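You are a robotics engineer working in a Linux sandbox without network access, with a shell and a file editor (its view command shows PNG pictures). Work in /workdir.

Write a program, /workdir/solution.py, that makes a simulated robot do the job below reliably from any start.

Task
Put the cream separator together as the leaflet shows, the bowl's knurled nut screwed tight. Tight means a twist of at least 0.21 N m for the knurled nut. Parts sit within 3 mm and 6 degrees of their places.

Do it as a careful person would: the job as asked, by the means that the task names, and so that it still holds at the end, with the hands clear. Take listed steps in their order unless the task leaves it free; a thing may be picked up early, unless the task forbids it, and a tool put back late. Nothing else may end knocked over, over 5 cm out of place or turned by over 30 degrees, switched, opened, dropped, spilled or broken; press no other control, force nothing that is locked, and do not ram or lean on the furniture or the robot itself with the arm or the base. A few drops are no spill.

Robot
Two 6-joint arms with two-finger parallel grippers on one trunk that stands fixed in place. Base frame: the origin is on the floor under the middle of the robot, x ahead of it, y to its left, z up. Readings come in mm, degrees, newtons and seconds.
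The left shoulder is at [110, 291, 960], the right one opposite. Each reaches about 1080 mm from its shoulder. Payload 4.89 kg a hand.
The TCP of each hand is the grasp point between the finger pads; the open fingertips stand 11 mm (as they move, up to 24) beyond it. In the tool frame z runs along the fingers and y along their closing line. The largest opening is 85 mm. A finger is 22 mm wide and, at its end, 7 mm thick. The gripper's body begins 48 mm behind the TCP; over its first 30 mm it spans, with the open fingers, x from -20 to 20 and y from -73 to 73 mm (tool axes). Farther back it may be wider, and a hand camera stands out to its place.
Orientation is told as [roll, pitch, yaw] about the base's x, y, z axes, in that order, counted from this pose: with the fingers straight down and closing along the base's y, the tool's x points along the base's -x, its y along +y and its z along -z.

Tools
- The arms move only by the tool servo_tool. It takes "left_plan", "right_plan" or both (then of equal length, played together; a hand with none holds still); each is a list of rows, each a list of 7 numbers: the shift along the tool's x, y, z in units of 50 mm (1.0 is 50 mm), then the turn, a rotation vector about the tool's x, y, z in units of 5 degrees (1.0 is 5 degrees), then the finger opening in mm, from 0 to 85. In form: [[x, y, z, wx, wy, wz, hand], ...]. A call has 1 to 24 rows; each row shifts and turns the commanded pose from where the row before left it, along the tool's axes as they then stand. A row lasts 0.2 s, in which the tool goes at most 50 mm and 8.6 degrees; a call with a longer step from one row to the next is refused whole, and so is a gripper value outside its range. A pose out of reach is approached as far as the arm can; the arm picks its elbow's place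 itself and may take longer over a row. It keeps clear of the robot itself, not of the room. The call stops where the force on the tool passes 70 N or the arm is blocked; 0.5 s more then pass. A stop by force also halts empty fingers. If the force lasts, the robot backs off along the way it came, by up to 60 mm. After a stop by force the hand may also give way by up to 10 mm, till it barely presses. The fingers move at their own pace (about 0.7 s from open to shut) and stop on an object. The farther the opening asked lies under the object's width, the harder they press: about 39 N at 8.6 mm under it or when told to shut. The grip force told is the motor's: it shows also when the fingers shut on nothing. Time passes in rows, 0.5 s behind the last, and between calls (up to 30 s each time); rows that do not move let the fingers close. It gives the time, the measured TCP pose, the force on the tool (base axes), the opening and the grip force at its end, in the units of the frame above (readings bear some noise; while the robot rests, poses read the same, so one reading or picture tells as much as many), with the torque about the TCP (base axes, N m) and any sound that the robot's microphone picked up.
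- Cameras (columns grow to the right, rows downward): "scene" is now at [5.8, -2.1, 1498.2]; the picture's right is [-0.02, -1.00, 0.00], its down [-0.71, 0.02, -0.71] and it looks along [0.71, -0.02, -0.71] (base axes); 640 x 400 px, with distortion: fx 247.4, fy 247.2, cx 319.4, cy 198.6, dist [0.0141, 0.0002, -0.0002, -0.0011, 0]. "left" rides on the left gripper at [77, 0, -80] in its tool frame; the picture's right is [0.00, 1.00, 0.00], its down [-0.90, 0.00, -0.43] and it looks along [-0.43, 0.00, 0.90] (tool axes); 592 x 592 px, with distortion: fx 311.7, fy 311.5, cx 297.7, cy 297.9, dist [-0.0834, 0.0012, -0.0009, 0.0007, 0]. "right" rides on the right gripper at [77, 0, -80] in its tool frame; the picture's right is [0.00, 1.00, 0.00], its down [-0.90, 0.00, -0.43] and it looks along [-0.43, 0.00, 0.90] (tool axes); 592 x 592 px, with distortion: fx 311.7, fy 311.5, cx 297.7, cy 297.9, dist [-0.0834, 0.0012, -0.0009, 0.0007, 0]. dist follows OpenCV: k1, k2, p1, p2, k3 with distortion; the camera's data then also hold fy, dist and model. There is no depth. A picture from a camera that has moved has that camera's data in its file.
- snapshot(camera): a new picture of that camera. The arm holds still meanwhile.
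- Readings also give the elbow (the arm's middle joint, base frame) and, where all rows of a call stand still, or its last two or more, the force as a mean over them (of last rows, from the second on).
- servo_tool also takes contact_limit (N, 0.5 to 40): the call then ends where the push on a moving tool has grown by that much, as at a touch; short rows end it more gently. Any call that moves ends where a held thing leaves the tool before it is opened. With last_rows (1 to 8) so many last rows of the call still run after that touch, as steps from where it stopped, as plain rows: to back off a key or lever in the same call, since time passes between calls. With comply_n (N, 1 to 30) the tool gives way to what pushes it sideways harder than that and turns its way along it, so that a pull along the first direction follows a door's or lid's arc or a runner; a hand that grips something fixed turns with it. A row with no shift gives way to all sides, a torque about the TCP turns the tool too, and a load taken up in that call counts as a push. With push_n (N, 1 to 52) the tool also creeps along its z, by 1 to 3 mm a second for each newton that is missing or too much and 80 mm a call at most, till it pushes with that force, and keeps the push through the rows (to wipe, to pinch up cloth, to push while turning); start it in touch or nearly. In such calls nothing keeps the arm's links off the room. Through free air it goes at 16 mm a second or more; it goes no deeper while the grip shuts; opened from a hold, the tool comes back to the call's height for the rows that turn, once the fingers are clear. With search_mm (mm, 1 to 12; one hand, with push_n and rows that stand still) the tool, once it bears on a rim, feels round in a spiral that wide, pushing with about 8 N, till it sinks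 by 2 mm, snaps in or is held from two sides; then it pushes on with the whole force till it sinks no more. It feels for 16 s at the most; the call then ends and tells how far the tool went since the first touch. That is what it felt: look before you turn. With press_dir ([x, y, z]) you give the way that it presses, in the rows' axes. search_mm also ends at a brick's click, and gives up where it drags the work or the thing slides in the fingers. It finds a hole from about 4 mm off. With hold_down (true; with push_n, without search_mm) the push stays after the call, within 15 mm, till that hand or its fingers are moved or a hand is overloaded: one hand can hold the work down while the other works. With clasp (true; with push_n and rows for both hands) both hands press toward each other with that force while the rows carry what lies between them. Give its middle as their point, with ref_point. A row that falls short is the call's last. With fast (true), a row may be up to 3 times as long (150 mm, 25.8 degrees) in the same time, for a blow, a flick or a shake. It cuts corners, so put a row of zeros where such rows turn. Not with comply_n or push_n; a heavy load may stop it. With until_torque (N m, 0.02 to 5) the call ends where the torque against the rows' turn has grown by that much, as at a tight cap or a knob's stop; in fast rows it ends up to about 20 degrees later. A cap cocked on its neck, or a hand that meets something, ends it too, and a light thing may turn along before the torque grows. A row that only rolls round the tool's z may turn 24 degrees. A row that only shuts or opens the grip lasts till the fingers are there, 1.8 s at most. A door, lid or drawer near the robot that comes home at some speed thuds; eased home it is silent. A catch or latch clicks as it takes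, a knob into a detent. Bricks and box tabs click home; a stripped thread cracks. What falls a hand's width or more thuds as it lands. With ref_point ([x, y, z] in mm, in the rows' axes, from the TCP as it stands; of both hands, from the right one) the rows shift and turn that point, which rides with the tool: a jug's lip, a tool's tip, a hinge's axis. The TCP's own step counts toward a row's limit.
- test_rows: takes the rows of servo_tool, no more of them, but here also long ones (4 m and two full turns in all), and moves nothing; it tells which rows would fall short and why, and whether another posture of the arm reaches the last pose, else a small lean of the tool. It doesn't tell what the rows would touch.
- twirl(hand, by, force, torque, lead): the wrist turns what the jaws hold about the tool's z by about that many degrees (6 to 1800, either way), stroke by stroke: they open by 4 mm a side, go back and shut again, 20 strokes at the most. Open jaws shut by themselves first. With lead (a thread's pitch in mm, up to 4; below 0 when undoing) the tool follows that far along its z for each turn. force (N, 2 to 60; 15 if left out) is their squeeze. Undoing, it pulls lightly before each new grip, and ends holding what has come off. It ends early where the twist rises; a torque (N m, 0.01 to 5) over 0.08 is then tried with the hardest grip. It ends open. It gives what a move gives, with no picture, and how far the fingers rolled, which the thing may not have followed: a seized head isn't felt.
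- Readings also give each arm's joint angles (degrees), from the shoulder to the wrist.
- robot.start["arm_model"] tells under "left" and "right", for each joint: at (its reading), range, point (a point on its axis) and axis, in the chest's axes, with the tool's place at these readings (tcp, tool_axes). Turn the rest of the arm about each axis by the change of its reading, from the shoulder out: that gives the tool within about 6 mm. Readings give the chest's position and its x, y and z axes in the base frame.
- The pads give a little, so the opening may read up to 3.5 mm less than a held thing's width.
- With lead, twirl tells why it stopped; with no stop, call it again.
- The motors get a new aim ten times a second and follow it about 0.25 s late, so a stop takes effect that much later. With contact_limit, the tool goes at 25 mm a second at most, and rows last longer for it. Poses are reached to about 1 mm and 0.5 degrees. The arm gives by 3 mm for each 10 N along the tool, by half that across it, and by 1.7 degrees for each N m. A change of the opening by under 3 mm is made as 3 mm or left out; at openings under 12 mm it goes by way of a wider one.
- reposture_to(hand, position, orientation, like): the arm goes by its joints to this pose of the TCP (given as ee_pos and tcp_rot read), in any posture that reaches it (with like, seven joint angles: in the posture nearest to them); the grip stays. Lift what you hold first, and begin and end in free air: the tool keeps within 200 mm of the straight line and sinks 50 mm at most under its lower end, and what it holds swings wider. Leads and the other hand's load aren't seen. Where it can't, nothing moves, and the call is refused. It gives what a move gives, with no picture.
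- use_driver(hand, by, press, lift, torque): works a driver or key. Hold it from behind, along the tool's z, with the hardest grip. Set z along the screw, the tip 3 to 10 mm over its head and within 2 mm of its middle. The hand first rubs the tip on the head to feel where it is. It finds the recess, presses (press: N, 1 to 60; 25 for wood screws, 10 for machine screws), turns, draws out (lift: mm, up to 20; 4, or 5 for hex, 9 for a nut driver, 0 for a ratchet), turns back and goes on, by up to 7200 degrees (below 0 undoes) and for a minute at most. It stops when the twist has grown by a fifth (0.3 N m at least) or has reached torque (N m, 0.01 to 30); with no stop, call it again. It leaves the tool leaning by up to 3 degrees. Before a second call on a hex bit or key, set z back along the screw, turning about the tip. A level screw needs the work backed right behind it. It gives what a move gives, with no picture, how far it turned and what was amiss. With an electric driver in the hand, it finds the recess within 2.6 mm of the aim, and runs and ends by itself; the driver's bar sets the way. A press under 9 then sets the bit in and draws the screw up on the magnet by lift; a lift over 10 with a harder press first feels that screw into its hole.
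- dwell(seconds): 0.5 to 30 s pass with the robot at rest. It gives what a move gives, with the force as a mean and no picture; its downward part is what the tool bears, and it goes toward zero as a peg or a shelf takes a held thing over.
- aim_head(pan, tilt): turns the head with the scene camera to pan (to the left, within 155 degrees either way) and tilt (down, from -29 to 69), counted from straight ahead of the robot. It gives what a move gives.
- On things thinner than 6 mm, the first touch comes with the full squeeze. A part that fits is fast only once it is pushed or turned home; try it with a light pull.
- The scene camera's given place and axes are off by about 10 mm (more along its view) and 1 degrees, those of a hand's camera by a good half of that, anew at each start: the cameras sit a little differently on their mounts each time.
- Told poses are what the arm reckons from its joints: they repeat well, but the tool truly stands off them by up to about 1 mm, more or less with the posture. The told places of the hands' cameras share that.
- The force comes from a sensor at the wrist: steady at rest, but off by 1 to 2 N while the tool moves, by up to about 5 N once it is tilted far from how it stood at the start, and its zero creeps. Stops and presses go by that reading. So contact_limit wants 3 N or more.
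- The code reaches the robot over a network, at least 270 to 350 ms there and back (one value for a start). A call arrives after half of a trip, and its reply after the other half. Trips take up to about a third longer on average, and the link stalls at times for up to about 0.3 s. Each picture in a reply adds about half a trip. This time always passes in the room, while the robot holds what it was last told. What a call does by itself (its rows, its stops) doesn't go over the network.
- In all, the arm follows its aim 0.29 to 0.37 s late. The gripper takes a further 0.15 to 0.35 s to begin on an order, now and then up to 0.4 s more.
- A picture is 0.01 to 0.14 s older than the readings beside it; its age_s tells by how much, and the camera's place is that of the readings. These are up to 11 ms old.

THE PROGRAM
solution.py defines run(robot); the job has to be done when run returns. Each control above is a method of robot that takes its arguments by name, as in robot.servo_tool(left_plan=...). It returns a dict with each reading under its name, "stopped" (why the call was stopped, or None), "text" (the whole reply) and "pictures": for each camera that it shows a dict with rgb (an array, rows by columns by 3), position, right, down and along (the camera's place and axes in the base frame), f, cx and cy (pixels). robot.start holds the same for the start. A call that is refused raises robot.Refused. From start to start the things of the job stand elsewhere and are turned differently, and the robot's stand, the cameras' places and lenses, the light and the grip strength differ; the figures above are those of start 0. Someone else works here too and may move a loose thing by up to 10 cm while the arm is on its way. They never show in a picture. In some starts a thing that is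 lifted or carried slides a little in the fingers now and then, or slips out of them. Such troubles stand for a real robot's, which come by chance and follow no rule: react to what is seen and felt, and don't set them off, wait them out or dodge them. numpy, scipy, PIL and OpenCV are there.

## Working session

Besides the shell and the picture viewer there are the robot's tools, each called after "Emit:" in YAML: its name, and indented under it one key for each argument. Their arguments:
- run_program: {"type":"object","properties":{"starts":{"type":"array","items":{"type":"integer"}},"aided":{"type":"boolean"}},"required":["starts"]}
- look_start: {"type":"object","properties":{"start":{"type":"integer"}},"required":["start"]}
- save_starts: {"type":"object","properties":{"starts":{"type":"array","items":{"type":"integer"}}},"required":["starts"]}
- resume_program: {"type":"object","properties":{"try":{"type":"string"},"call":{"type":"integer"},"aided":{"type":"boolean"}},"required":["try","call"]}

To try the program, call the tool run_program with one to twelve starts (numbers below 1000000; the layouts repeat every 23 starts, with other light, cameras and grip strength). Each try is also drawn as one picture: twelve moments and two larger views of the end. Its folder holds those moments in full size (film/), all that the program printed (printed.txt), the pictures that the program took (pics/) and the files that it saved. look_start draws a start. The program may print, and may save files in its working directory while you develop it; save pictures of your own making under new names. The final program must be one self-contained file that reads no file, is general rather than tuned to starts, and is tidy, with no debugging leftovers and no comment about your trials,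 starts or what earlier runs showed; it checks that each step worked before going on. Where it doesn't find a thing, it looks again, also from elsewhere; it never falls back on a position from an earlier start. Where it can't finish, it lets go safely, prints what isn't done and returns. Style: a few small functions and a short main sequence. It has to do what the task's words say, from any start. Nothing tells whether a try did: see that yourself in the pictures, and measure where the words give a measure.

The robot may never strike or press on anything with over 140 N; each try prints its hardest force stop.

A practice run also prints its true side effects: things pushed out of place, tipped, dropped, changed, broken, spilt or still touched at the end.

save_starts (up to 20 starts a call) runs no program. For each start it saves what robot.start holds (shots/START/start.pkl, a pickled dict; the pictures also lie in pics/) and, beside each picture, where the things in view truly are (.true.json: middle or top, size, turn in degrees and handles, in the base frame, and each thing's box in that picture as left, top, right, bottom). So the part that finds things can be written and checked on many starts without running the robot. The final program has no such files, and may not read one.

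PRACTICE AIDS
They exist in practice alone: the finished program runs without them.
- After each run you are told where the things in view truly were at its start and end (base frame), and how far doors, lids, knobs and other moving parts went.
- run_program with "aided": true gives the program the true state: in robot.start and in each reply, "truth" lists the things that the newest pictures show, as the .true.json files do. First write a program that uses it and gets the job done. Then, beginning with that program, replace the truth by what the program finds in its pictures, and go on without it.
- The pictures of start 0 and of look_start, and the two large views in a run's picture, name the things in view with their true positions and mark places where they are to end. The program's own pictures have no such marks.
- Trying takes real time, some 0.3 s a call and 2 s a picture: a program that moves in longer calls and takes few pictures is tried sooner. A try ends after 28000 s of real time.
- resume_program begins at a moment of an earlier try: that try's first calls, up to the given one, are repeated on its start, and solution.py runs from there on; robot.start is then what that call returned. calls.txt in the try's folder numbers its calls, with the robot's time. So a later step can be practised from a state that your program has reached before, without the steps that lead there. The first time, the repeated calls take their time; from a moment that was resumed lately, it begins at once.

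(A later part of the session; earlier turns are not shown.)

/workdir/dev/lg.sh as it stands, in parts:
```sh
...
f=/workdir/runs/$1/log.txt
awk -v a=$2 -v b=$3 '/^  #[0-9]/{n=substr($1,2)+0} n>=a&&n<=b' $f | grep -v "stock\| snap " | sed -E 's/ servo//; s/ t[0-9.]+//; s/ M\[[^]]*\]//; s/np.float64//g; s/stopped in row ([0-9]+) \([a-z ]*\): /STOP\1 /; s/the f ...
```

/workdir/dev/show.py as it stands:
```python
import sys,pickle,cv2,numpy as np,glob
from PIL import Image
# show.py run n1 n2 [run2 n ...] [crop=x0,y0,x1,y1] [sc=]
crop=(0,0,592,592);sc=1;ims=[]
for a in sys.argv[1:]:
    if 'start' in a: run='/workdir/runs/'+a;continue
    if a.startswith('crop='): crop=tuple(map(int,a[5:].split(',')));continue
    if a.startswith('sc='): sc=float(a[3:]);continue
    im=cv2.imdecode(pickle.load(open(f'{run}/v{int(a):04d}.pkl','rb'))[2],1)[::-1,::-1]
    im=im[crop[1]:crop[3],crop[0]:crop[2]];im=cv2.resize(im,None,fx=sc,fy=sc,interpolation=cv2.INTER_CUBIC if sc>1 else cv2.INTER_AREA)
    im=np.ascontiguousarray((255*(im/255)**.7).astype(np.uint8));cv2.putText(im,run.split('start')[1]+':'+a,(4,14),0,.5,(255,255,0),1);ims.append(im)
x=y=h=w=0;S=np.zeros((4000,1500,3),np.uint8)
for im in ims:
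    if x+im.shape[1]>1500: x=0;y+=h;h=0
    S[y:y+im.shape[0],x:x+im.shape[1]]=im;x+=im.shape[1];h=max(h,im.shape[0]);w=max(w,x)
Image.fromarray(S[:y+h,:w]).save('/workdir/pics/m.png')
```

Emit:
run_program:
  starts: [23,24,25,26,27,28,29,30,31,32,33,34]
  aided: true

```text
start 23: the program ran to its end; ended at 1292 s after 472 calls; force stops 0; side effects: none; picture: runs/025_start23/film.png
truly, at the start (base frame, mm): bowl base middle [655.0, 524.0, 781.0], turned -161.0 degrees; rubber seal middle [825.0, 269.0, 766.0], turned -90.0 degrees; cone disc middle [655.0, 183.0, 771.0], turned -90.0 degrees; cone disc middle [655.0, 268.0, 771.0], turned -90.0 degrees; cone disc middle [654.0, 353.0, 771.0], turned -90.0 degrees; cone disc middle [740.0, 183.0, 771.0], turned -90.0 degrees; cone disc middle [740.0, 268.0, 771.0], turned -90.0 degrees; cone disc middle [739.0, 353.0, 771.0], turned -90.0 degrees; necked top disc middle [825.0, 184.0, 778.0], turned -90.0 degrees; bowl hood middle [871.0, 495.0, 768.0], turned 143.0 degrees; skim milk spout middle [686.0, -232.0, 777.0], turned 88.0 degrees; cream spout middle [975.0, -172.0, 765.0], turned 180.0 degrees; float chamber middle [668.0, -432.0, 763.0], turned 13.0 degrees; float middle [630.0, 70.0, 756.0], turned -32.0 degrees; milk tank middle [882.0, -468.0, 791.0], turned 6.0 degrees; tap peg middle [748.0, 112.0, 747.0], turned -92.0 degrees
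truly, at the end (base frame, mm): skim milk spout middle [749.0, 41.0, 854.0], turned -89.0 degrees; cream spout middle [749.0, -38.0, 898.0], turned -90.0 degrees; float chamber middle [750.0, 1.0, 939.0], turned 43.0 degrees; milk tank middle [750.0, 0.0, 1002.0], turned 46.0 degrees; tap peg middle [750.0, 0.0, 1027.0], turned 90.0 degrees
The separator is put together.

start 24: the program ran to its end; ended at 1280 s after 459 calls; force stops 0; side effects: none; picture: runs/025_start24/film.png
truly, at the start (base frame, mm): bowl base middle [702.0, 620.0, 781.0], turned -9.0 degrees; rubber seal middle [808.0, 358.0, 766.0], turned -92.0 degrees; cone disc middle [635.0, 279.0, 771.0], turned -92.0 degrees; cone disc middle [638.0, 364.0, 771.0], turned -92.0 degrees; cone disc middle [641.0, 449.0, 771.0], turned -92.0 degrees; cone disc middle [720.0, 276.0, 771.0], turned -92.0 degrees; cone disc middle [723.0, 361.0, 771.0], turned -92.0 degrees; cone disc middle [726.0, 446.0, 771.0], turned -92.0 degrees; necked top disc middle [805.0, 273.0, 778.0], turned -92.0 degrees; bowl hood middle [816.0, 624.0, 768.0], turned -49.0 degrees; skim milk spout middle [680.0, -78.0, 777.0], turned -69.0 degrees; cream spout middle [991.0, -114.0, 765.0], turned -3.0 degrees; float chamber middle [635.0, -322.0, 763.0], turned -139.0 degrees; float middle [1015.0, 17.0, 756.0], turned 162.0 degrees; milk tank middle [870.0, -351.0, 791.0], turned 106.0 degrees; tap peg middle [654.0, 518.0, 747.0], turned -115.0 degrees
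truly, at the end (base frame, mm): skim milk spout middle [749.0, 140.0, 854.0], turned -89.0 degrees; cream spout middle [749.0, 61.0, 898.0], turned -89.0 degrees; float chamber middle [749.0, 100.0, 939.0], turned -108.0 degrees; milk tank middle [750.0, 101.0, 1002.0], turned 156.0 degrees; tap peg middle [749.0, 100.0, 1027.0], turned 90.0 degrees; drying board middle [723.0, 361.0, 761.0], turned -92.0 degrees
The separator is put together.

start 25: the program ran to its end; ended at 1232 s after 463 calls; force stops 0; side effects: none; picture: runs/025_start25/film.png
truly, at the start (base frame, mm): bowl base middle [695.0, 500.0, 781.0], turned 25.0 degrees; rubber seal middle [914.0, 242.0, 766.0], turned -87.0 degrees; cone disc middle [748.0, 149.0, 771.0], turned -87.0 degrees; cone disc middle [744.0, 234.0, 771.0], turned -87.0 degrees; cone disc middle [740.0, 319.0, 771.0], turned -87.0 degrees; cone disc middle [833.0, 153.0, 771.0], turned -87.0 degrees; cone disc middle [829.0, 238.0, 771.0], turned -87.0 degrees; cone disc middle [825.0, 323.0, 771.0], turned -87.0 degrees; necked top disc middle [918.0, 157.0, 778.0], turned -87.0 degrees; bowl hood middle [902.0, 488.0, 768.0], turned -129.0 degrees; skim milk spout middle [642.0, -224.0, 777.0], turned -73.0 degrees; cream spout middle [903.0, -240.0, 765.0], turned 170.0 degrees; float chamber middle [759.0, -469.0, 763.0], turned 80.0 degrees; float middle [879.0, -91.0, 756.0], turned -96.0 degrees; milk tank middle [973.0, -536.0, 791.0], turned 22.0 degrees; tap peg middle [622.0, 441.0, 747.0], turned -96.0 degrees
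truly, at the end (base frame, mm): skim milk spout middle [750.0, -11.0, 854.0], turned -91.0 degrees; cream spout middle [749.0, -90.0, 898.0], turned -90.0 degrees; float chamber middle [749.0, -50.0, 939.0], turned 110.0 degrees; milk tank middle [750.0, -50.0, 1002.0], turned 41.0 degrees; tap peg middle [750.0, -50.0, 1027.0], turned 90.0 degrees
Mishap: the hand lost its load or did not get through
The separator is put together.

start 26: the program ran to its end; ended at 941 s after 363 calls; force stops 0; side effects: none; picture: runs/025_start26/film.png
truly, at the start (base frame, mm): bowl base middle [754.0, 482.0, 781.0], turned 123.0 degrees; rubber seal middle [866.0, 248.0, 766.0], turned -86.0 degrees; cone disc middle [702.0, 152.0, 771.0], turned -86.0 degrees; cone disc middle [697.0, 237.0, 771.0], turned -86.0 degrees; cone disc middle [691.0, 322.0, 771.0], turned -86.0 degrees; cone disc middle [787.0, 158.0, 771.0], turned -86.0 degrees; cone disc middle [781.0, 243.0, 771.0], turned -86.0 degrees; cone disc middle [776.0, 328.0, 771.0], turned -86.0 degrees; necked top disc middle [872.0, 163.0, 778.0], turned -86.0 degrees; bowl hood middle [953.0, 454.0, 768.0], turned 93.0 degrees; skim milk spout middle [778.0, -230.0, 777.0], turned -134.0 degrees; cream spout middle [1112.0, -263.0, 765.0], turned 0.0 degrees; float chamber middle [751.0, -508.0, 763.0], turned 169.0 degrees; float middle [958.0, 81.0, 756.0], turned -82.0 degrees; milk tank middle [994.0, -556.0, 791.0], turned -81.0 degrees; tap peg middle [946.0, 277.0, 747.0], turned 25.0 degrees
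truly, at the end (base frame, mm): bowl base middle [800.0, -51.0, 874.0], turned 22.0 degrees; rubber seal middle [802.0, -50.0, 845.0], turned -104.0 degrees; bowl hood middle [801.0, -50.0, 875.0], turned -14.0 degrees; skim milk spout middle [778.0, -230.0, 777.0], turned -134.0 degrees; cream spout middle [1112.0, -264.0, 765.0], turned 0.0 degrees; float chamber middle [751.0, -508.0, 763.0], turned 169.0 degrees; float middle [958.0, 81.0, 756.0], turned -82.0 degrees; milk tank middle [994.0, -556.0, 791.0], turned -81.0 degrees; tap peg middle [946.0, 277.0, 747.0], turned 25.0 degrees; knurled nut middle [1071.0, -186.0, 756.0], turned 96.0 degrees
Mishap: the knurled nut does not sit right
Mishap: there is no way to take the knurled nut
Mishap: there is no way to take the knurled nut
Mishap: there is no way to take the knurled nut
Mishap: there is no way to take the knurled nut
Mishap: there is no way to take the knurled nut
Mishap: there is no way to take the knurled nut
Mishap: there is no way to take the knurled nut
Mishap: there is no way to take the knurled nut
Mishap: there is no way to take the knurled nut
Stopped, as trying again did not help. Not done: fit the knurled nut, tighten the nut, get the cream spout within reach, get the float chamber within reach, get the float within reach, get the milk tank within reach, get the tap peg within reach, fit the skim milk spout, point the skim milk spout, fit the cream spout, point the cream spout, fit the float chamber, fit the float, fit the milk tank, fit the tap peg, check that both pipes still point their ways

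start 27: the program ran to its end; ended at 1292 s after 482 calls; force stops 0; side effects: none; picture: runs/025_start27/film.png
truly, at the start (base frame, mm): bowl base middle [689.0, 388.0, 781.0], turned 112.0 degrees; rubber seal middle [813.0, 190.0, 766.0], turned -93.0 degrees; cone disc middle [639.0, 115.0, 771.0], turned -93.0 degrees; cone disc middle [644.0, 200.0, 771.0], turned -93.0 degrees; cone disc middle [649.0, 285.0, 771.0], turned -93.0 degrees; cone disc middle [724.0, 110.0, 771.0], turned -93.0 degrees; cone disc middle [729.0, 195.0, 771.0], turned -93.0 degrees; cone disc middle [733.0, 280.0, 771.0], turned -93.0 degrees; necked top disc middle [808.0, 105.0, 778.0], turned -93.0 degrees; bowl hood middle [918.0, 284.0, 768.0], turned -167.0 degrees; skim milk spout middle [722.0, -225.0, 777.0], turned -179.0 degrees; cream spout middle [1028.0, -259.0, 765.0], turned -10.0 degrees; float chamber middle [693.0, -477.0, 763.0], turned 169.0 degrees; float middle [882.0, -127.0, 756.0], turned 158.0 degrees; milk tank middle [924.0, -538.0, 791.0], turned -144.0 degrees; tap peg middle [713.0, 466.0, 747.0], turned 120.0 degrees
truly, at the end (base frame, mm): skim milk spout middle [751.0, -9.0, 854.0], turned -90.0 degrees; cream spout middle [751.0, -89.0, 898.0], turned -90.0 degrees; float chamber middle [751.0, -50.0, 939.0], turned -151.0 degrees; milk tank middle [751.0, -50.0, 1002.0], turned -74.0 degrees; tap peg middle [751.0, -50.0, 1027.0], turned 90.0 degrees
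Mishap: the milk tank did not come up
The separator is put together.

start 28: the program ran to its end; ended at 1392 s after 482 calls; force stops 0; side effects: none; picture: runs/025_start28/film.png
truly, at the start (base frame, mm): bowl base middle [792.0, 430.0, 781.0], turned 87.0 degrees; rubber seal middle [829.0, 206.0, 766.0], turned -87.0 degrees; cone disc middle [663.0, 113.0, 771.0], turned -87.0 degrees; cone disc middle [659.0, 198.0, 771.0], turned -87.0 degrees; cone disc middle [655.0, 282.0, 771.0], turned -87.0 degrees; cone disc middle [748.0, 117.0, 771.0], turned -87.0 degrees; cone disc middle [744.0, 202.0, 771.0], turned -87.0 degrees; cone disc middle [740.0, 287.0, 771.0], turned -87.0 degrees; necked top disc middle [833.0, 121.0, 778.0], turned -87.0 degrees; bowl hood middle [670.0, 422.0, 768.0], turned 83.0 degrees; skim milk spout middle [670.0, -293.0, 777.0], turned 89.0 degrees; cream spout middle [912.0, -281.0, 765.0], turned 54.0 degrees; float chamber middle [760.0, -486.0, 763.0], turned 83.0 degrees; float middle [956.0, -93.0, 756.0], turned 26.0 degrees; milk tank middle [971.0, -536.0, 791.0], turned -156.0 degrees; tap peg middle [888.0, 40.0, 747.0], turned -45.0 degrees
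truly, at the end (base frame, mm): skim milk spout middle [750.0, -10.0, 854.0], turned -90.0 degrees; cream spout middle [750.0, -90.0, 898.0], turned -90.0 degrees; float chamber middle [750.0, -51.0, 939.0], turned 123.0 degrees; milk tank middle [749.0, -51.0, 1002.0], turned -137.0 degrees; tap peg middle [749.0, -51.0, 1027.0], turned 90.0 degrees
The separator is put together.

start 29: the program ran to its end; ended at 1474 s after 536 calls; force stops 0; side effects: none; picture: runs/025_start29/film.png
truly, at the start (base frame, mm): bowl base middle [707.0, 531.0, 781.0], turned -3.0 degrees; rubber seal middle [858.0, 230.0, 766.0], turned -92.0 degrees; cone disc middle [686.0, 150.0, 771.0], turned -92.0 degrees; cone disc middle [689.0, 235.0, 771.0], turned -92.0 degrees; cone disc middle [691.0, 320.0, 771.0], turned -92.0 degrees; cone disc middle [771.0, 147.0, 771.0], turned -92.0 degrees; cone disc middle [773.0, 232.0, 771.0], turned -92.0 degrees; cone disc middle [776.0, 317.0, 771.0], turned -92.0 degrees; necked top disc middle [856.0, 145.0, 778.0], turned -92.0 degrees; bowl hood middle [956.0, 472.0, 768.0], turned -173.0 degrees; skim milk spout middle [661.0, -235.0, 777.0], turned 94.0 degrees; cream spout middle [854.0, -268.0, 765.0], turned -106.0 degrees; float chamber middle [684.0, -526.0, 763.0], turned 77.0 degrees; float middle [637.0, 26.0, 756.0], turned -152.0 degrees; milk tank middle [875.0, -497.0, 791.0], turned 179.0 degrees; tap peg middle [625.0, 336.0, 750.0], turned 17.0 degrees
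truly, at the end (base frame, mm): skim milk spout middle [750.0, 40.0, 854.0], turned -90.0 degrees; cream spout middle [751.0, -41.0, 898.0], turned -91.0 degrees; float chamber middle [750.0, -1.0, 939.0], turned 117.0 degrees; milk tank middle [750.0, -2.0, 1002.0], turned -142.0 degrees; tap peg middle [751.0, -2.0, 1027.0], turned 89.0 degrees
Mishap: the tap peg is not seen in the hand
Mishap: the tap peg is not seen in the hand
Mishap: the fingers met something on the way to the float
Mishap: the fingers met something on the way to the float
The separator is put together.

start 30: the program ran to its end; ended at 1386 s after 503 calls; force stops 0; side effects: none; picture: runs/025_start30/film.png
truly, at the start (base frame, mm): bowl base middle [807.0, 556.0, 781.0], turned 12.0 degrees; rubber seal middle [866.0, 324.0, 766.0], turned -91.0 degrees; cone disc middle [695.0, 241.0, 771.0], turned -91.0 degrees; cone disc middle [696.0, 326.0, 771.0], turned -91.0 degrees; cone disc middle [697.0, 411.0, 771.0], turned -91.0 degrees; cone disc middle [780.0, 240.0, 771.0], turned -91.0 degrees; cone disc middle [781.0, 325.0, 771.0], turned -91.0 degrees; cone disc middle [782.0, 410.0, 771.0], turned -91.0 degrees; necked top disc middle [865.0, 239.0, 778.0], turned -91.0 degrees; bowl hood middle [977.0, 524.0, 768.0], turned 146.0 degrees; skim milk spout middle [717.0, -224.0, 777.0], turned 86.0 degrees; cream spout middle [880.0, -172.0, 765.0], turned -99.0 degrees; float chamber middle [840.0, -463.0, 763.0], turned -134.0 degrees; float middle [720.0, 153.0, 756.0], turned 99.0 degrees; milk tank middle [1095.0, -343.0, 791.0], turned -96.0 degrees; tap peg middle [985.0, 227.0, 747.0], turned 9.0 degrees
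truly, at the end (base frame, mm): skim milk spout middle [799.0, 89.0, 854.0], turned -91.0 degrees; cream spout middle [797.0, 11.0, 898.0], turned -90.0 degrees; float chamber middle [798.0, 49.0, 939.0], turned -102.0 degrees; milk tank middle [798.0, 48.0, 1002.0], turned -124.0 degrees; tap peg middle [798.0, 49.0, 1027.0], turned 86.0 degrees
Mishap: the hand lost its load or did not get through
The separator is put together.

start 31: the program ran to its end; ended at 1256 s after 455 calls; force stops 0; side effects: none; picture: runs/025_start31/film.png
truly, at the start (base frame, mm): bowl base middle [673.0, 370.0, 781.0], turned 43.0 degrees; rubber seal middle [825.0, 155.0, 766.0], turned -94.0 degrees; cone disc middle [650.0, 81.0, 771.0], turned -94.0 degrees; cone disc middle [655.0, 166.0, 771.0], turned -94.0 degrees; cone disc middle [661.0, 251.0, 771.0], turned -94.0 degrees; cone disc middle [735.0, 76.0, 771.0], turned -94.0 degrees; cone disc middle [740.0, 161.0, 771.0], turned -94.0 degrees; cone disc middle [746.0, 245.0, 771.0], turned -94.0 degrees; necked top disc middle [820.0, 70.0, 778.0], turned -94.0 degrees; bowl hood middle [784.0, 450.0, 768.0], turned 110.0 degrees; skim milk spout middle [672.0, -362.0, 777.0], turned 82.0 degrees; cream spout middle [940.0, -280.0, 765.0], turned -158.0 degrees; float chamber middle [726.0, -580.0, 763.0], turned 43.0 degrees; float middle [619.0, -154.0, 756.0], turned -11.0 degrees; milk tank middle [978.0, -519.0, 791.0], turned 83.0 degrees; tap peg middle [908.0, 288.0, 747.0], turned 20.0 degrees
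truly, at the end (base frame, mm): skim milk spout middle [751.0, -60.0, 854.0], turned -91.0 degrees; cream spout middle [751.0, -139.0, 898.0], turned -91.0 degrees; float chamber middle [751.0, -99.0, 939.0], turned 83.0 degrees; milk tank middle [752.0, -99.0, 1002.0], turned 132.0 degrees; tap peg middle [752.0, -99.0, 1027.0], turned 89.0 degrees
The separator is put together.

start 32: the program ran to its end; ended at 1223 s after 433 calls; force stops 0; side effects: none; picture: runs/025_start32/film.png
truly, at the start (base frame, mm): bowl base middle [659.0, 473.0, 781.0], turned 37.0 degrees; rubber seal middle [821.0, 250.0, 766.0], turned -93.0 degrees; cone disc middle [647.0, 174.0, 771.0], turned -93.0 degrees; cone disc middle [651.0, 259.0, 771.0], turned -93.0 degrees; cone disc middle [655.0, 343.0, 771.0], turned -93.0 degrees; cone disc middle [731.0, 169.0, 771.0], turned -93.0 degrees; cone disc middle [736.0, 254.0, 771.0], turned -93.0 degrees; cone disc middle [740.0, 339.0, 771.0], turned -93.0 degrees; necked top disc middle [816.0, 165.0, 778.0], turned -93.0 degrees; bowl hood middle [822.0, 557.0, 768.0], turned 55.0 degrees; skim milk spout middle [662.0, -232.0, 777.0], turned 87.0 degrees; cream spout middle [936.0, -135.0, 765.0], turned -104.0 degrees; float chamber middle [678.0, -499.0, 763.0], turned 173.0 degrees; float middle [606.0, 72.0, 756.0], turned 146.0 degrees; milk tank middle [893.0, -464.0, 791.0], turned -84.0 degrees; tap peg middle [924.0, 332.0, 747.0], turned -14.0 degrees
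truly, at the end (base frame, mm): bowl base middle [749.0, 0.0, 874.0], turned -8.0 degrees; bowl hood middle [750.0, 0.0, 875.0], turned -43.0 degrees; skim milk spout middle [790.0, -3.0, 854.0], turned 176.0 degrees; cream spout middle [936.0, -135.0, 765.0], turned -104.0 degrees; float chamber middle [678.0, -499.0, 763.0], turned 173.0 degrees; float middle [606.0, 72.0, 756.0], turned 146.0 degrees; milk tank middle [893.0, -464.0, 791.0], turned -84.0 degrees; tap peg middle [924.0, 332.0, 747.0], turned -14.0 degrees; knurled nut middle [749.0, 0.0, 910.0], turned 62.0 degrees
Mishap: the fingers met something on the way to the pipe of the skim milk spout
Mishap: the fingers met something on the way to the pipe of the skim milk spout
Mishap: the fingers met something on the way to the pipe of the skim milk spout
Mishap: the fingers met something on the way to the pipe of the skim milk spout
Mishap: the fingers met something on the way to the pipe of the skim milk spout
Mishap: the fingers met something on the way to the pipe of the skim milk spout
Mishap: the fingers met something on the way to the pipe of the skim milk spout
Mishap: the fingers met something on the way to the pipe of the skim milk spout
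Mishap: the fingers met something on the way to the pipe of the skim milk spout
Mishap: the fingers met something on the way to the pipe of the skim milk spout
Stopped, as trying again did not help. Not done: point the skim milk spout, fit the cream spout, point the cream spout, fit the float chamber, fit the float, fit the milk tank, fit the tap peg, check that both pipes still point their ways

start 33: the program ran to its end; ended at 1181 s after 440 calls; force stops 0; side effects: none; picture: runs/025_start33/film.png
truly, at the start (base frame, mm): bowl base middle [679.0, 465.0, 781.0], turned 148.0 degrees; rubber seal middle [864.0, 271.0, 766.0], turned -89.0 degrees; cone disc middle [696.0, 183.0, 771.0], turned -89.0 degrees; cone disc middle [694.0, 268.0, 771.0], turned -89.0 degrees; cone disc middle [692.0, 353.0, 771.0], turned -89.0 degrees; cone disc middle [781.0, 185.0, 771.0], turned -89.0 degrees; cone disc middle [779.0, 270.0, 771.0], turned -89.0 degrees; cone disc middle [777.0, 355.0, 771.0], turned -89.0 degrees; necked top disc middle [866.0, 186.0, 778.0], turned -89.0 degrees; bowl hood middle [808.0, 512.0, 768.0], turned -127.0 degrees; skim milk spout middle [711.0, -225.0, 777.0], turned 86.0 degrees; cream spout middle [873.0, -238.0, 765.0], turned -108.0 degrees; float chamber middle [792.0, -458.0, 763.0], turned 113.0 degrees; float middle [944.0, -48.0, 756.0], turned -48.0 degrees; milk tank middle [1093.0, -449.0, 791.0], turned 10.0 degrees; tap peg middle [898.0, 524.0, 747.0], turned -47.0 degrees
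truly, at the end (base frame, mm): skim milk spout middle [800.0, 40.0, 854.0], turned -90.0 degrees; cream spout middle [801.0, -39.0, 898.0], turned -91.0 degrees; float chamber middle [800.0, 0.0, 939.0], turned 142.0 degrees; milk tank middle [800.0, 0.0, 1002.0], turned 111.0 degrees; tap peg middle [800.0, 0.0, 1027.0], turned 90.0 degrees
The separator is put together.

start 34: the program ran to its end; ended at 1242 s after 441 calls; force stops 0; side effects: none; picture: runs/025_start34/film.png
truly, at the start (base frame, mm): bowl base middle [657.0, 472.0, 781.0], turned -161.0 degrees; rubber seal middle [836.0, 255.0, 766.0], turned -91.0 degrees; cone disc middle [665.0, 172.0, 771.0], turned -91.0 degrees; cone disc middle [666.0, 257.0, 771.0], turned -91.0 degrees; cone disc middle [667.0, 342.0, 771.0], turned -91.0 degrees; cone disc middle [750.0, 171.0, 771.0], turned -91.0 degrees; cone disc middle [751.0, 256.0, 771.0], turned -91.0 degrees; cone disc middle [752.0, 341.0, 771.0], turned -91.0 degrees; necked top disc middle [835.0, 170.0, 778.0], turned -91.0 degrees; bowl hood middle [771.0, 539.0, 768.0], turned -5.0 degrees; skim milk spout middle [679.0, -297.0, 777.0], turned 106.0 degrees; cream spout middle [943.0, -220.0, 765.0], turned 173.0 degrees; float chamber middle [668.0, -563.0, 763.0], turned -160.0 degrees; float middle [619.0, 46.0, 756.0], turned -149.0 degrees; milk tank middle [972.0, -558.0, 791.0], turned -66.0 degrees; tap peg middle [792.0, 445.0, 747.0], turned -5.0 degrees
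truly, at the end (base frame, mm): skim milk spout middle [750.0, -10.0, 854.0], turned -90.0 degrees; cream spout middle [749.0, -89.0, 898.0], turned -92.0 degrees; float chamber middle [751.0, -50.0, 939.0], turned -120.0 degrees; milk tank middle [750.0, -50.0, 1002.0], turned -45.0 degrees; tap peg middle [750.0, -49.0, 1027.0], turned 90.0 degrees
The separator is put together.
```

```bash
cd /workdir; grep -n "MISHAP" runs/025_start*/log.txt | cut -c1-120 | awk -F: '{k=$1 $3; if(!(k in s)){s[k]=1; print}}'; grep -n "^plan knurled" runs/025_start26/log.txt; awk '/^plan knurled/{f=1} f' runs/025_start26/log.txt | grep -v "stock" | sed -E 's/ servo//; s/ t[0-9.]+//; s/ M\[[^]]*\]//' | cut -c1-200 | head -70
```

```text
runs/025_start25/log.txt:486:MISHAP the hand lost its load or did not get through
runs/025_start26/log.txt:404:MISHAP the knurled nut does not sit right
runs/025_start26/log.txt:430:MISHAP there is no way to take the knurled nut
runs/025_start27/log.txt:605:MISHAP the milk tank did not come up
runs/025_start29/log.txt:441:MISHAP the tap peg is not seen in the hand
runs/025_start29/log.txt:597:MISHAP the fingers met something on the way to the float
runs/025_start30/log.txt:604:MISHAP the hand lost its load or did not get through
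runs/025_start32/log.txt:531:MISHAP the fingers met something on the way to the pipe of the skim milk spout
371:plan knurled nut right 0 50.000000000000014 [ -0. -18.  -0.] -> 29.068703957310177 [ -0. -18.  -0.] [799.98 -50.   912.8 ] 0 cost 24 31.6
plan knurled nut right 0 50.000000000000014 [ -0. -18.  -0.] -> 29.068703957310177 [ -0. -18.  -0.] [799.98 -50.   912.8 ] 0 cost 24 31.6
  #241 l [500.1, 479.7, 1100.3] [0.0, -0.1, 0.1] F[0.7, -0.2, 0.0] w85.1 g0.1   
  #242 r [860.3, -128.9, 949.0] [0.0, -14.3, 40.2] F[-0.6, -0.4, -0.9] w85.1 g0.1   
  #243 r [947.3, -42.6, 887.9] [0.0, -18.0, 50.1] F[-0.4, -0.8, 0.1] w85.1 g0.1   
  #244 r [948.1, -42.3, 806.1] [0.0, -18.0, 50.1] F[0.1, 0.2, -0.5] w85.1 g0.1 {'contact_limit': 10}  
  #245 snap right
spot knurled nut [950.92 -40.96 740.  ] [-0.31 -2.68  0.  ] 0.91 1.0 1.0
  #246 r [948.1, -42.3, 806.2] [0.0, -18.0, 50.1] F[0.1, 0.1, -0.7] w45.2 g0.1   
  #247 r [947.0, -45.3, 766.5] [0.0, -18.0, 50.1] F[0.3, 0.0, 0.0] w45.2 g0.0 {'contact_limit': 5}  
  #248 r [946.9, -45.3, 766.8] [0.0, -18.0, 49.6] F[-0.3, 0.0, 0.1] w31.7 g24.6   
  #249 r [947.2, -45.7, 796.7] [0.0, -18.0, 49.6] F[-0.9, -0.3, -2.0] w31.7 g24.9   
  #250 snap right
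hold knurled nut [ 0.66  1.11 -0.51] [ 1.3  -0.99  0.01] 0.73 1.0 0.86
  #251 r [794.5, -53.1, 963.6] [0.0, -16.3, 28.9] F[-0.4, -0.9, -0.8] w31.7 g24.8   
  #252 r [794.9, -53.2, 953.9] [0.0, -16.3, 28.9] F[-0.5, -0.6, -0.6] w31.7 g24.8 {'contact_limit': 10}  
  #253 snap right
hold knurled nut [ 0.84  0.67 -0.88] [ 0.5  -0.38 -0.3 ] 0.68 1.0 0.87
  guide housing [-0.3  -0.88 -0.  ] 0.84 0.71
  #254 r [793.4, -54.3, 948.4] [-0.5, -16.0, 29.1] F[-1.2, 0.2, -1.0] w31.7 g24.9 {'contact_limit': 8}  
  #255 r [793.2, -54.3, 940.6] [-0.4, -15.9, 29.0] F[-1.3, -0.2, -3.3] w30.7 g24.9 {'contact_limit': 4} stopped in row 8 (right hand): the force on the tool changed by as much as was asked; the comman
put knurled nut [799.42 -50.63 912.16] over seat -0.7 short -4 [-1.3 -0.2 -3.3]
  #256 r [793.8, -54.4, 941.9] [-0.4, -16.0, 29.1] F[-1.7, -0.1, -0.2] w45.2 g0.1   
  #257 r [792.9, -54.3, 952.8] [-0.4, -16.0, 29.1] F[-0.4, 0.6, -1.0] w45.2 g0.0   
  #258 r [793.7, -54.4, 983.1] [-0.2, -15.6, 29.0] F[-0.5, -0.7, -1.3] w85.1 g0.0   
  #259 r [793.7, -54.4, 983.0] [-0.2, -15.6, 29.0] F[-0.3, -0.2, -1.0] w85.1 g0.0   
  #260 snap right
sits knurled nut [-0.24  0.59 -0.06] [-0.01 -0.73 -0.  ] 0.02 0.0 1.0
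  #261 r [799.3, -50.3, 974.7] [-0.2, 0.3, 106.5] F[-0.7, -0.5, -0.3] w85.1 g0.1   
  #262 snap right
sits knurled nut [ 0.26 -0.33 -0.95] [ 0.49 -0.49 -0.  ] 0.02 0.0 1.0
  #263 r [799.8, -49.8, 975.4] [-0.3, 0.1, -53.7] F[-1.3, -0.6, -0.8] w85.1 g0.0   
  #264 snap right
sits knurled nut [ 0.35 -0.27 -0.73] [ 1.17 -0.37  0.01] 0.03 0.0 1.0
MISHAP the knurled nut does not sit right
  #265 l [500.2, 480.0, 1100.6] [0.0, 0.0, 0.1] F[0.4, -0.4, 0.3] w85.1 g0.0   
  #266 r [799.8, -50.1, 1034.8] [-0.3, 0.1, -53.7] F[-0.3, -0.7, 0.0] w85.1 g0.0 {'contact_limit': 15}  
  #267 r [799.8, -50.0, 1034.7] [-0.3, 0.1, -53.7] F[-0.3, -0.9, -0.1] w85.1 g0.0   
  #268 r [794.5, -29.9, 979.9] [0.3, -15.2, -73.3] F[-0.6, -0.3, -1.2] w85.1 g0.0   
  #269 r [793.6, -29.9, 970.9] [0.0, -14.6, -73.2] F[-1.3, -0.1, -1.0] w85.1 g0.2 {'contact_limit': 10}  
  #270 snap right
  #271 r [781.3, -60.1, 971.4] [-0.3, -14.9, 26.3] F[-0.9, 0.0, -0.5] w85.1 g0.1   
  #272 snap right
  #273 r [812.3, -66.3, 971.0] [0.1, -15.3, 126.6] F[-0.6, -0.7, -0.6] w85.1 g0.0   
  #274 snap right
  strays [([1068.0, -181.0, 758.0], 28)]
  #275 r [892.9, -164.4, 900.0] [0.1, -15.1, -31.4] F[-1.3, 0.1, -0.4] w85.1 g0.1   
  #276 r [919.4, -198.9, 872.1] [0.4, -15.0, -86.7] F[-1.0, 0.4, -0.9] w85.1 g0.0   
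  #277 snap right
  #278 r [1001.2, -196.8, 864.5] [-0.1, -14.7, 13.4] F[-0.8, 0.1, -0.6] w85.1 g0.0   
  #279 snap right
  #280 r [928.6, -232.0, 868.9] [0.0, -15.2, 113.2] F[-0.1, -1.2, -1.0] w85.1 g0.0   
  #281 snap right
  strays [([1069.0, -187.0, 759.0], 26)]
  locate [(91, np.float64(0.47)), (90, np.float64(0.47)), (90, np.float64(0.45)), (91, np.float64(0.42)), (92, np.float64(0.41)), (90, np.float64(0.41)), (91, np.float64(0.36)), (94, np.float64(0.35))
located knurled nut [1070.79 -186.51  755.09] 91 [1064.62 -187.06  755.26] 0.47 0.94 0.99
FOUND knurled nut [([1070.8, -186.5, 755.1], 91)] cpu 7
TRUE []
=== found state at call 281
MISHAP there is no way to take the knurled nut
  #282 l [500.2, 480.0, 1100.6] [0.0, 0.0, 0.1] F[-0.3, -0.4, 0.3] w85.1 g0.0   
  #283 r [912.7, -235.3, 929.1] [0.0, -15.2, 113.1] F[-0.3, -1.4, -0.7] w85.1 g0.2 {'contact_limit': 15}  
  #284 r [912.7, -235.4, 928.9] [0.0, -15.2, 113.1] F[-0.6, -1.3, -0.9] w85.1 g0.1   
  #285 r [920.7, -208.3, 882.0] [0.3, -15.1, -53.6] F[-0.8, 0.2, -0.4] w85.1 g0.1   
  #286 r [922.1, -203.4, 869.9] [0.2, -15.0, -87.1] F[-1.0, 0.1, -1.4] w85.1 g0.1   
  #287 snap right
  #288 r [1003.9, -201.1, 864.8] [0.0, -15.0, 13.2] F[-0.5, -0.1, -1.1] w85.1 g0.1   
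  #289 snap right
  #290 r [930.4, -237.1, 869.4] [0.0, -14.9, 113.2] F[-0.5, -1.7, -0.7] w85.1 g0.0   
  #291 snap right
  strays [([1071.0, -186.0, 756.0], 22)]
```

```bash
cd /workdir && grep -n "pipe\|skim" runs/025_start32/log.txt | cut -c1-200 | head -30; awk '/^plan skim/{f=1} f' runs/025_start32/log.txt | grep -v "stock" | sed -E 's/ servo//; s/ t[0-9.]+//; s/ M\[[^]]*\]//' | cut -c1-180 | head -48
```

```text
39:  stock skim milk spout [ 664.26 -192.9   777.  ] 0.91
40:  pipe skim milk spout 0.0 by -94.1 0.28
41:  stock skim milk spout [ 651.56 -185.04  777.  ] 0.61
42:  stock skim milk spout [ 658.65 -182.78  777.  ] 0.6
43:  stock skim milk spout [ 682.75 -194.79  777.  ] 0.49
45:  pipe cream spout 0.0 by -104.5 0.28
85:[('skim milk spout', [664.2, -193.2]), ('cream spout', [945.4, -98.1]), ('float chamber', [673.3, -501.9]), ('float', [605.9, 72.0]), ('bowl hood', [822.6, 555.6]), ('bowl base', [658.8, 472.8]), (
451:  stock skim milk spout [ 656.03 -179.8   777.  ] 0.53
452:  pipe skim milk spout 0.0 by -95.9 0.27
453:  stock skim milk spout [ 681.67 -193.12  777.  ] 0.49
490:plan skim milk spout left 0 -80.00000000000004 [0. 0. 0.] -> 9.279761037447187 [ 0.  0. -0.] [750.27  -0.48 817.2 ] 0 cost 5 4.5
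495:spot skim milk spout [ 664.49 -192.75  740.  ] [  8.45 -12.95   0.  ] 0.97 1.0 0.78
496:  pipe skim milk spout 0.0 by -175.3 0.04
497:plan skim milk spout left 0 -80.00000000000003 [ 0.  0. -0.] -> 9.279761037447187 [ 0.  0. -0.] [750.27  -0.48 817.2 ] 0 cost 5 4.5
500:spot skim milk spout [ 664.49 -193.31  740.  ] [ 0.   -0.56  0.  ] 0.95 1.0 0.88
501:  pipe skim milk spout 0.0 by -171.7 0.11
507:hold skim milk spout [-1.16  1.13  0.23] [-0.02  0.05  0.94] 0.77 1.0 0.51
511:hold skim milk spout [-0.12 -0.37 -0.08] [-0.35 -0.01  0.09] 0.78 1.0 0.51
517:put skim milk spout [750.28  -0.53 817.46] over seat 0.4 short -4 [-0.3  0.   1. ]
523:sits skim milk spout [-0.04 -0.62  0.37] [ 0.01 -0.03 -0.03] 0.91 0.91 0.94
524:=== install skim milk spout state at call 348
527:  pipe skim milk spout 89.3 by -92.8 0.36
531:MISHAP the fingers met something on the way to the pipe of the skim milk spout
538:  pipe skim milk spout -3.6 by 0.7 0.37
542:MISHAP the fingers met something on the way to the pipe of the skim milk spout
549:  pipe skim milk spout -2.9 by -0.6 0.33
553:MISHAP the fingers met something on the way to the pipe of the skim milk spout
559:  pipe skim milk spout -3.5 by 0.6 0.35
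563:MISHAP the fingers met something on the way to the pipe of the skim milk spout
569:  pipe skim milk spout -2.9 by -0.5 0.35
plan skim milk spout left 0 -80.00000000000004 [0. 0. 0.] -> 9.279761037447187 [ 0.  0. -0.] [750.27  -0.48 817.2 ] 0 cost 5 4.5
  #326 r [500.8, -480.0, 1101.0] [0.2, 0.1, 0.0] F[0.0, -0.4, -0.5] w85.1 g0.0   
  #327 l [597.3, -190.9, 875.7] [-0.2, -0.2, -80.1] F[-0.1, 0.0, -0.2] w84.8 g0.0   
  #328 l [596.9, -189.4, 865.5] [0.4, 0.2, -79.6] F[-0.6, -0.4, 0.8] w84.8 g0.0 {'contact_limit': 10}  
  #329 snap left
spot skim milk spout [ 664.49 -192.75  740.  ] [  8.45 -12.95   0.  ] 0.97 1.0 0.78
  pipe skim milk spout 0.0 by -175.3 0.04
plan skim milk spout left 0 -80.00000000000003 [ 0.  0. -0.] -> 9.279761037447187 [ 0.  0. -0.] [750.27  -0.48 817.2 ] 0 cost 5 4.5
  #330 l [604.4, -204.1, 866.2] [-0.2, -0.2, -80.1] F[-1.0, 0.1, 0.3] w84.8 g0.0   
  #331 snap left
spot skim milk spout [ 664.49 -193.31  740.  ] [ 0.   -0.56  0.  ] 0.95 1.0 0.88
  pipe skim milk spout 0.0 by -171.7 0.11
  #332 l [604.4, -203.9, 866.3] [-0.2, -0.2, -80.1] F[-0.8, 0.1, 0.2] w15.1 g0.1   
  #333 l [605.3, -203.6, 814.3] [-0.2, -0.2, -80.1] F[-0.6, 0.3, 0.9] w14.8 g0.1 {'contact_limit': 5}  
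  #334 l [605.3, -203.7, 814.4] [-0.2, -0.2, -80.1] F[-0.3, 0.0, -0.1] w3.6 g41.0   
  #335 l [605.1, -203.4, 844.5] [-0.3, -0.2, -80.1] F[-0.2, 0.1, -1.7] w3.6 g40.7   
  #336 snap left
hold skim milk spout [-1.16  1.13  0.23] [-0.02  0.05  0.94] 0.77 1.0 0.51
  #337 l [760.0, -59.7, 1012.3] [0.3, -0.5, 8.1] F[-0.4, 0.2, -1.0] w3.6 g41.3   
  #338 l [760.1, -59.7, 1001.0] [-0.3, -0.3, 8.0] F[-0.8, -0.2, -0.5] w3.6 g40.6 {'contact_limit': 10}  
  #339 snap left
hold skim milk spout [-0.12 -0.37 -0.08] [-0.35 -0.01  0.09] 0.78 1.0 0.51
  guide housing [-0.2  -0.39  0.  ] 0.94 0.33
  #340 l [760.2, -58.8, 994.9] [0.2, 0.1, 8.5] F[-0.2, 0.2, 0.2] w3.6 g40.5 {'contact_limit': 8}  
  #341 l [760.5, -57.8, 900.7] [0.1, -0.3, 8.5] F[-0.6, -0.7, -0.4] w3.6 g40.6 {'contact_limit': 5}  
  #342 l [760.7, -57.9, 898.9] [0.1, -0.3, 8.5] F[-0.2, -0.1, -0.6] w3.6 g40.4 {'contact_limit': 5}  
  #343 l [759.9, -58.9, 891.4] [0.1, -0.3, 8.0] F[-0.3, 0.0, 1.0] w3.6 g41.5 {'contact_limit': 4} stopped in row 9 (left hand): the force on the tool changed by as much as was aske
put skim milk spout [750.28  -0.53 817.46] over seat 0.4 short -4 [-0.3  0.   1. ]
  #344 l [759.9, -58.9, 891.4] [0.1, -0.3, 8.0] F[0.0, 0.1, 0.6] w14.8 g0.0   
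  #345 l [759.7, -58.7, 944.1] [0.1, -0.3, 8.0] F[-0.1, 0.1, -0.6] w14.8 g0.0   
  #346 l [759.9, -59.2, 974.3] [0.5, -0.1, 8.0] F[-0.1, 0.1, 0.1] w85.1 g0.1   
  #347 l [760.0, -59.2, 974.3] [0.5, -0.2, 8.0] F[0.1, -0.3, 0.4] w85.1 g0.0   
  #348 snap left
sits skim milk spout [-0.04 -0.62  0.37] [ 0.01 -0.03 -0.03] 0.91 0.91 0.94
=== install skim milk spout state at call 348
  #349 l [752.0, 141.1, 942.8] [0.4, -20.3, -91.0] F[-1.4, -0.7, 0.1] w85.1 g0.1   
  #350 snap left
  pipe skim milk spout 89.3 by -92.8 0.36
  #351 l [752.0, 141.0, 942.7] [0.4, -20.2, -91.0] F[-1.1, -0.9, 0.1] w48.4 g0.0   
  #352 l [828.0, 54.7, 931.4] [0.2, -20.1, -144.0] F[0.2, 0.0, 0.5] w48.4 g0.1 {'contact_limit': 5}  
  #353 l [827.9, 54.2, 930.0] [0.2, -20.2, -144.4] F[0.3, 0.5, 0.5] w48.4 g0.0 {'contact_limit': 5}  
MISHAP the fingers met something on the way to the pipe of the skim milk spout
  #354 l [802.7, 66.2, 990.1] [0.1, -20.2, -144.4] F[0.4, 0.3, -0.3] w48.4 g0.0 {'contact_limit': 15}  
  #355 l [802.7, 66.2, 990.1] [0.1, -20.2, -144.4] F[0.6, 0.2, -0.1] w85.1 g0.1   
  #356 r [501.4, -480.1, 1101.0] [0.2, 0.2, 0.0] F[0.7, 0.3, 0.1] w85.1 g0.0   
  #357 l [751.6, 141.5, 946.1] [0.3, -20.1, -90.7] F[-0.1, 0.0, 1.6] w85.1 g0.0   
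  #358 l [752.0, 141.0, 942.0] [-0.3, -20.1, -90.6] F[-0.1, -0.5, 0.4] w85.1 g0.0 {'contact_limit': 10}  
  #359 snap left
```

```bash
cd /workdir && python3 dev/show.py sc=0.8 025_start26 253 260 279 025_start32 329 331 350; sed -n 440,456p runs/025_start32/log.txt | sed -E 's/ servo//; s/ t[0-9.]+//; s/ M\[[^]]*\]//' | cut -c1-170; sed -n 85p runs/025_start32/log.txt; sed -n 36,50p runs/025_start32/log.txt | cut -c1-100; grep -h "  pipe" runs/025_start*/log.txt | awk '{print $NF}' | sort -n | tr '\n' ' '
```

```text
  #295 snap left
  #296 l [501.2, 481.2, 1061.3] [0.1, 0.0, -0.2] F[0.2, -0.2, -0.2] w84.8 g0.1   
  #297 r [658.9, -410.8, 1059.7] [0.0, 0.2, 0.3] F[-0.1, 0.2, 0.3] w85.1 g0.1   
  #298 snap right
  #299 r [878.7, -371.4, 1060.7] [-0.2, -20.0, 0.1] F[-0.2, -0.6, 0.0] w85.1 g0.1   
  #300 snap right
  #301 r [789.0, -71.0, 1060.9] [0.1, -5.4, -0.3] F[0.9, -0.1, 0.1] w85.1 g0.0   
  #302 snap right
  #303 r [501.4, -481.1, 1061.3] [0.0, 0.3, 0.0] F[-0.1, 0.8, -0.1] w85.1 g0.1   
  stock milk tank [ 888.87 -481.83  791.4 ] 0.42
  stock milk tank [ 886.75 -456.38  791.4 ] 0.32
  stock skim milk spout [ 656.03 -179.8   777.  ] 0.53
  pipe skim milk spout 0.0 by -95.9 0.27
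  stock skim milk spout [ 681.67 -193.12  777.  ] 0.49
  strays [([891.0, -494.0, 818.0], 2742), ([653.0, -270.0, 816.0], 40), ([581.0, -155.0, 780.0], 51), ([1089.0, 48.0, 829.0], 27), ([1051.0, 104.0, 792.0], 277), ([1379.0
  #304 r [500.1, -479.7, 1100.6] [-0.1, 0.3, 0.0] F[0.3, 0.4, -0.4] w85.1 g0.1   
  #305 l [903.9, 169.1, 987.0] [-0.1, -14.8, -96.8] F[-1.1, -0.5, 0.5] w84.8 g0.1   
[('skim milk spout', [664.2, -193.2]), ('cream spout', [945.4, -98.1]), ('float chamber', [673.3, -501.9]), ('float', [605.9, 72.0]), ('bowl hood', [822.6, 555.6]), ('bowl base', [658.8, 472.8]), ('necked top disc', [816.8, 164.3]), ('rubber seal', [821.1, 248.4]), ('cone disc', [732.0, 168.6]), ('cone disc', [647.1, 172.9]), ('cone disc', [736.5, 252.8]), ('cone disc', [651.3, 257.6]), ('cone disc', [655.7, 342.4]), ('cone disc', [740.6, 337.7]), ('knurled nut', [938.5, 138.4]), ('tap peg', [937.9, 388.9])]
  #35 servo r t84.2 [500.2, -480.2, 1100.6] [-0.2, 0.1, 0.2] F[-0.1, 0.9, -0.2] M[-0.13, 0.0, 0.01] 
  stock milk tank [ 891.04 -482.65  791.4 ] 0.45
  stock milk tank [ 888.98 -458.92  791.4 ] 0.36
  stock skim milk spout [ 664.26 -192.9   777.  ] 0.91
  pipe skim milk spout 0.0 by -94.1 0.28
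  stock skim milk spout [ 651.56 -185.04  777.  ] 0.61
  stock skim milk spout [ 658.65 -182.78  777.  ] 0.6
  stock skim milk spout [ 682.75 -194.79  777.  ] 0.49
  stock cream spout [944.8  -97.12 765.  ] 0.57
  pipe cream spout 0.0 by -104.5 0.28
  stock cream spout [ 945.91 -107.12  765.  ] 0.53
  stock cream spout [ 938.21 -109.71  765.  ] 0.5
  stock cream spout [ 972.39 -117.34  765.  ] 0.31
  stock float chamber [ 673.45 -501.8   763.6 ] 0.66
  stock float [604.94  73.73 756.  ] 0.71
0.04 0.11 0.27 0.28 0.28 0.31 0.33 0.33 0.34 0.34 0.35 0.35 0.35 0.35 0.36 0.37 0.37 0.37 0.46 0.48 0.56 0.58 0.59 0.59 0.59 0.6 0.61 0.65 0.65 0.66 0.67 0.68 0.69 0.7 0.7 0.71 0.71 0.71 0.71 0.72 0.72 0.73 0.73 0.73 0.74 0.74 0.74 0.74 0.75 0.75 0.75 0.76 0.77 0.77 0.77 0.78 0.78 0.78 0.78 0.79 0.79 0.79 0.79 0.8 0.8 0.8 0.8 0.8 0.8 0.8 0.81 0.81 0.81 0.82 0.82 0.82 0.83 0.83 0.83 0.83 0.83 0.84 0.84 0.85 0.85 0.86 0.86 0.86 0.87 0.87 0.87 0.87 0.87 0.87 0.88 0.88 0.89 0.89 0.89 0.89 0.89 0.89 0.89 0.89 0.9 0.9 0.91 0.91 0.92 0.92 0.92 0.92 0.93 0.93 0.93 0.94 0.94 0.94 0.95 0.95 0.95 
```

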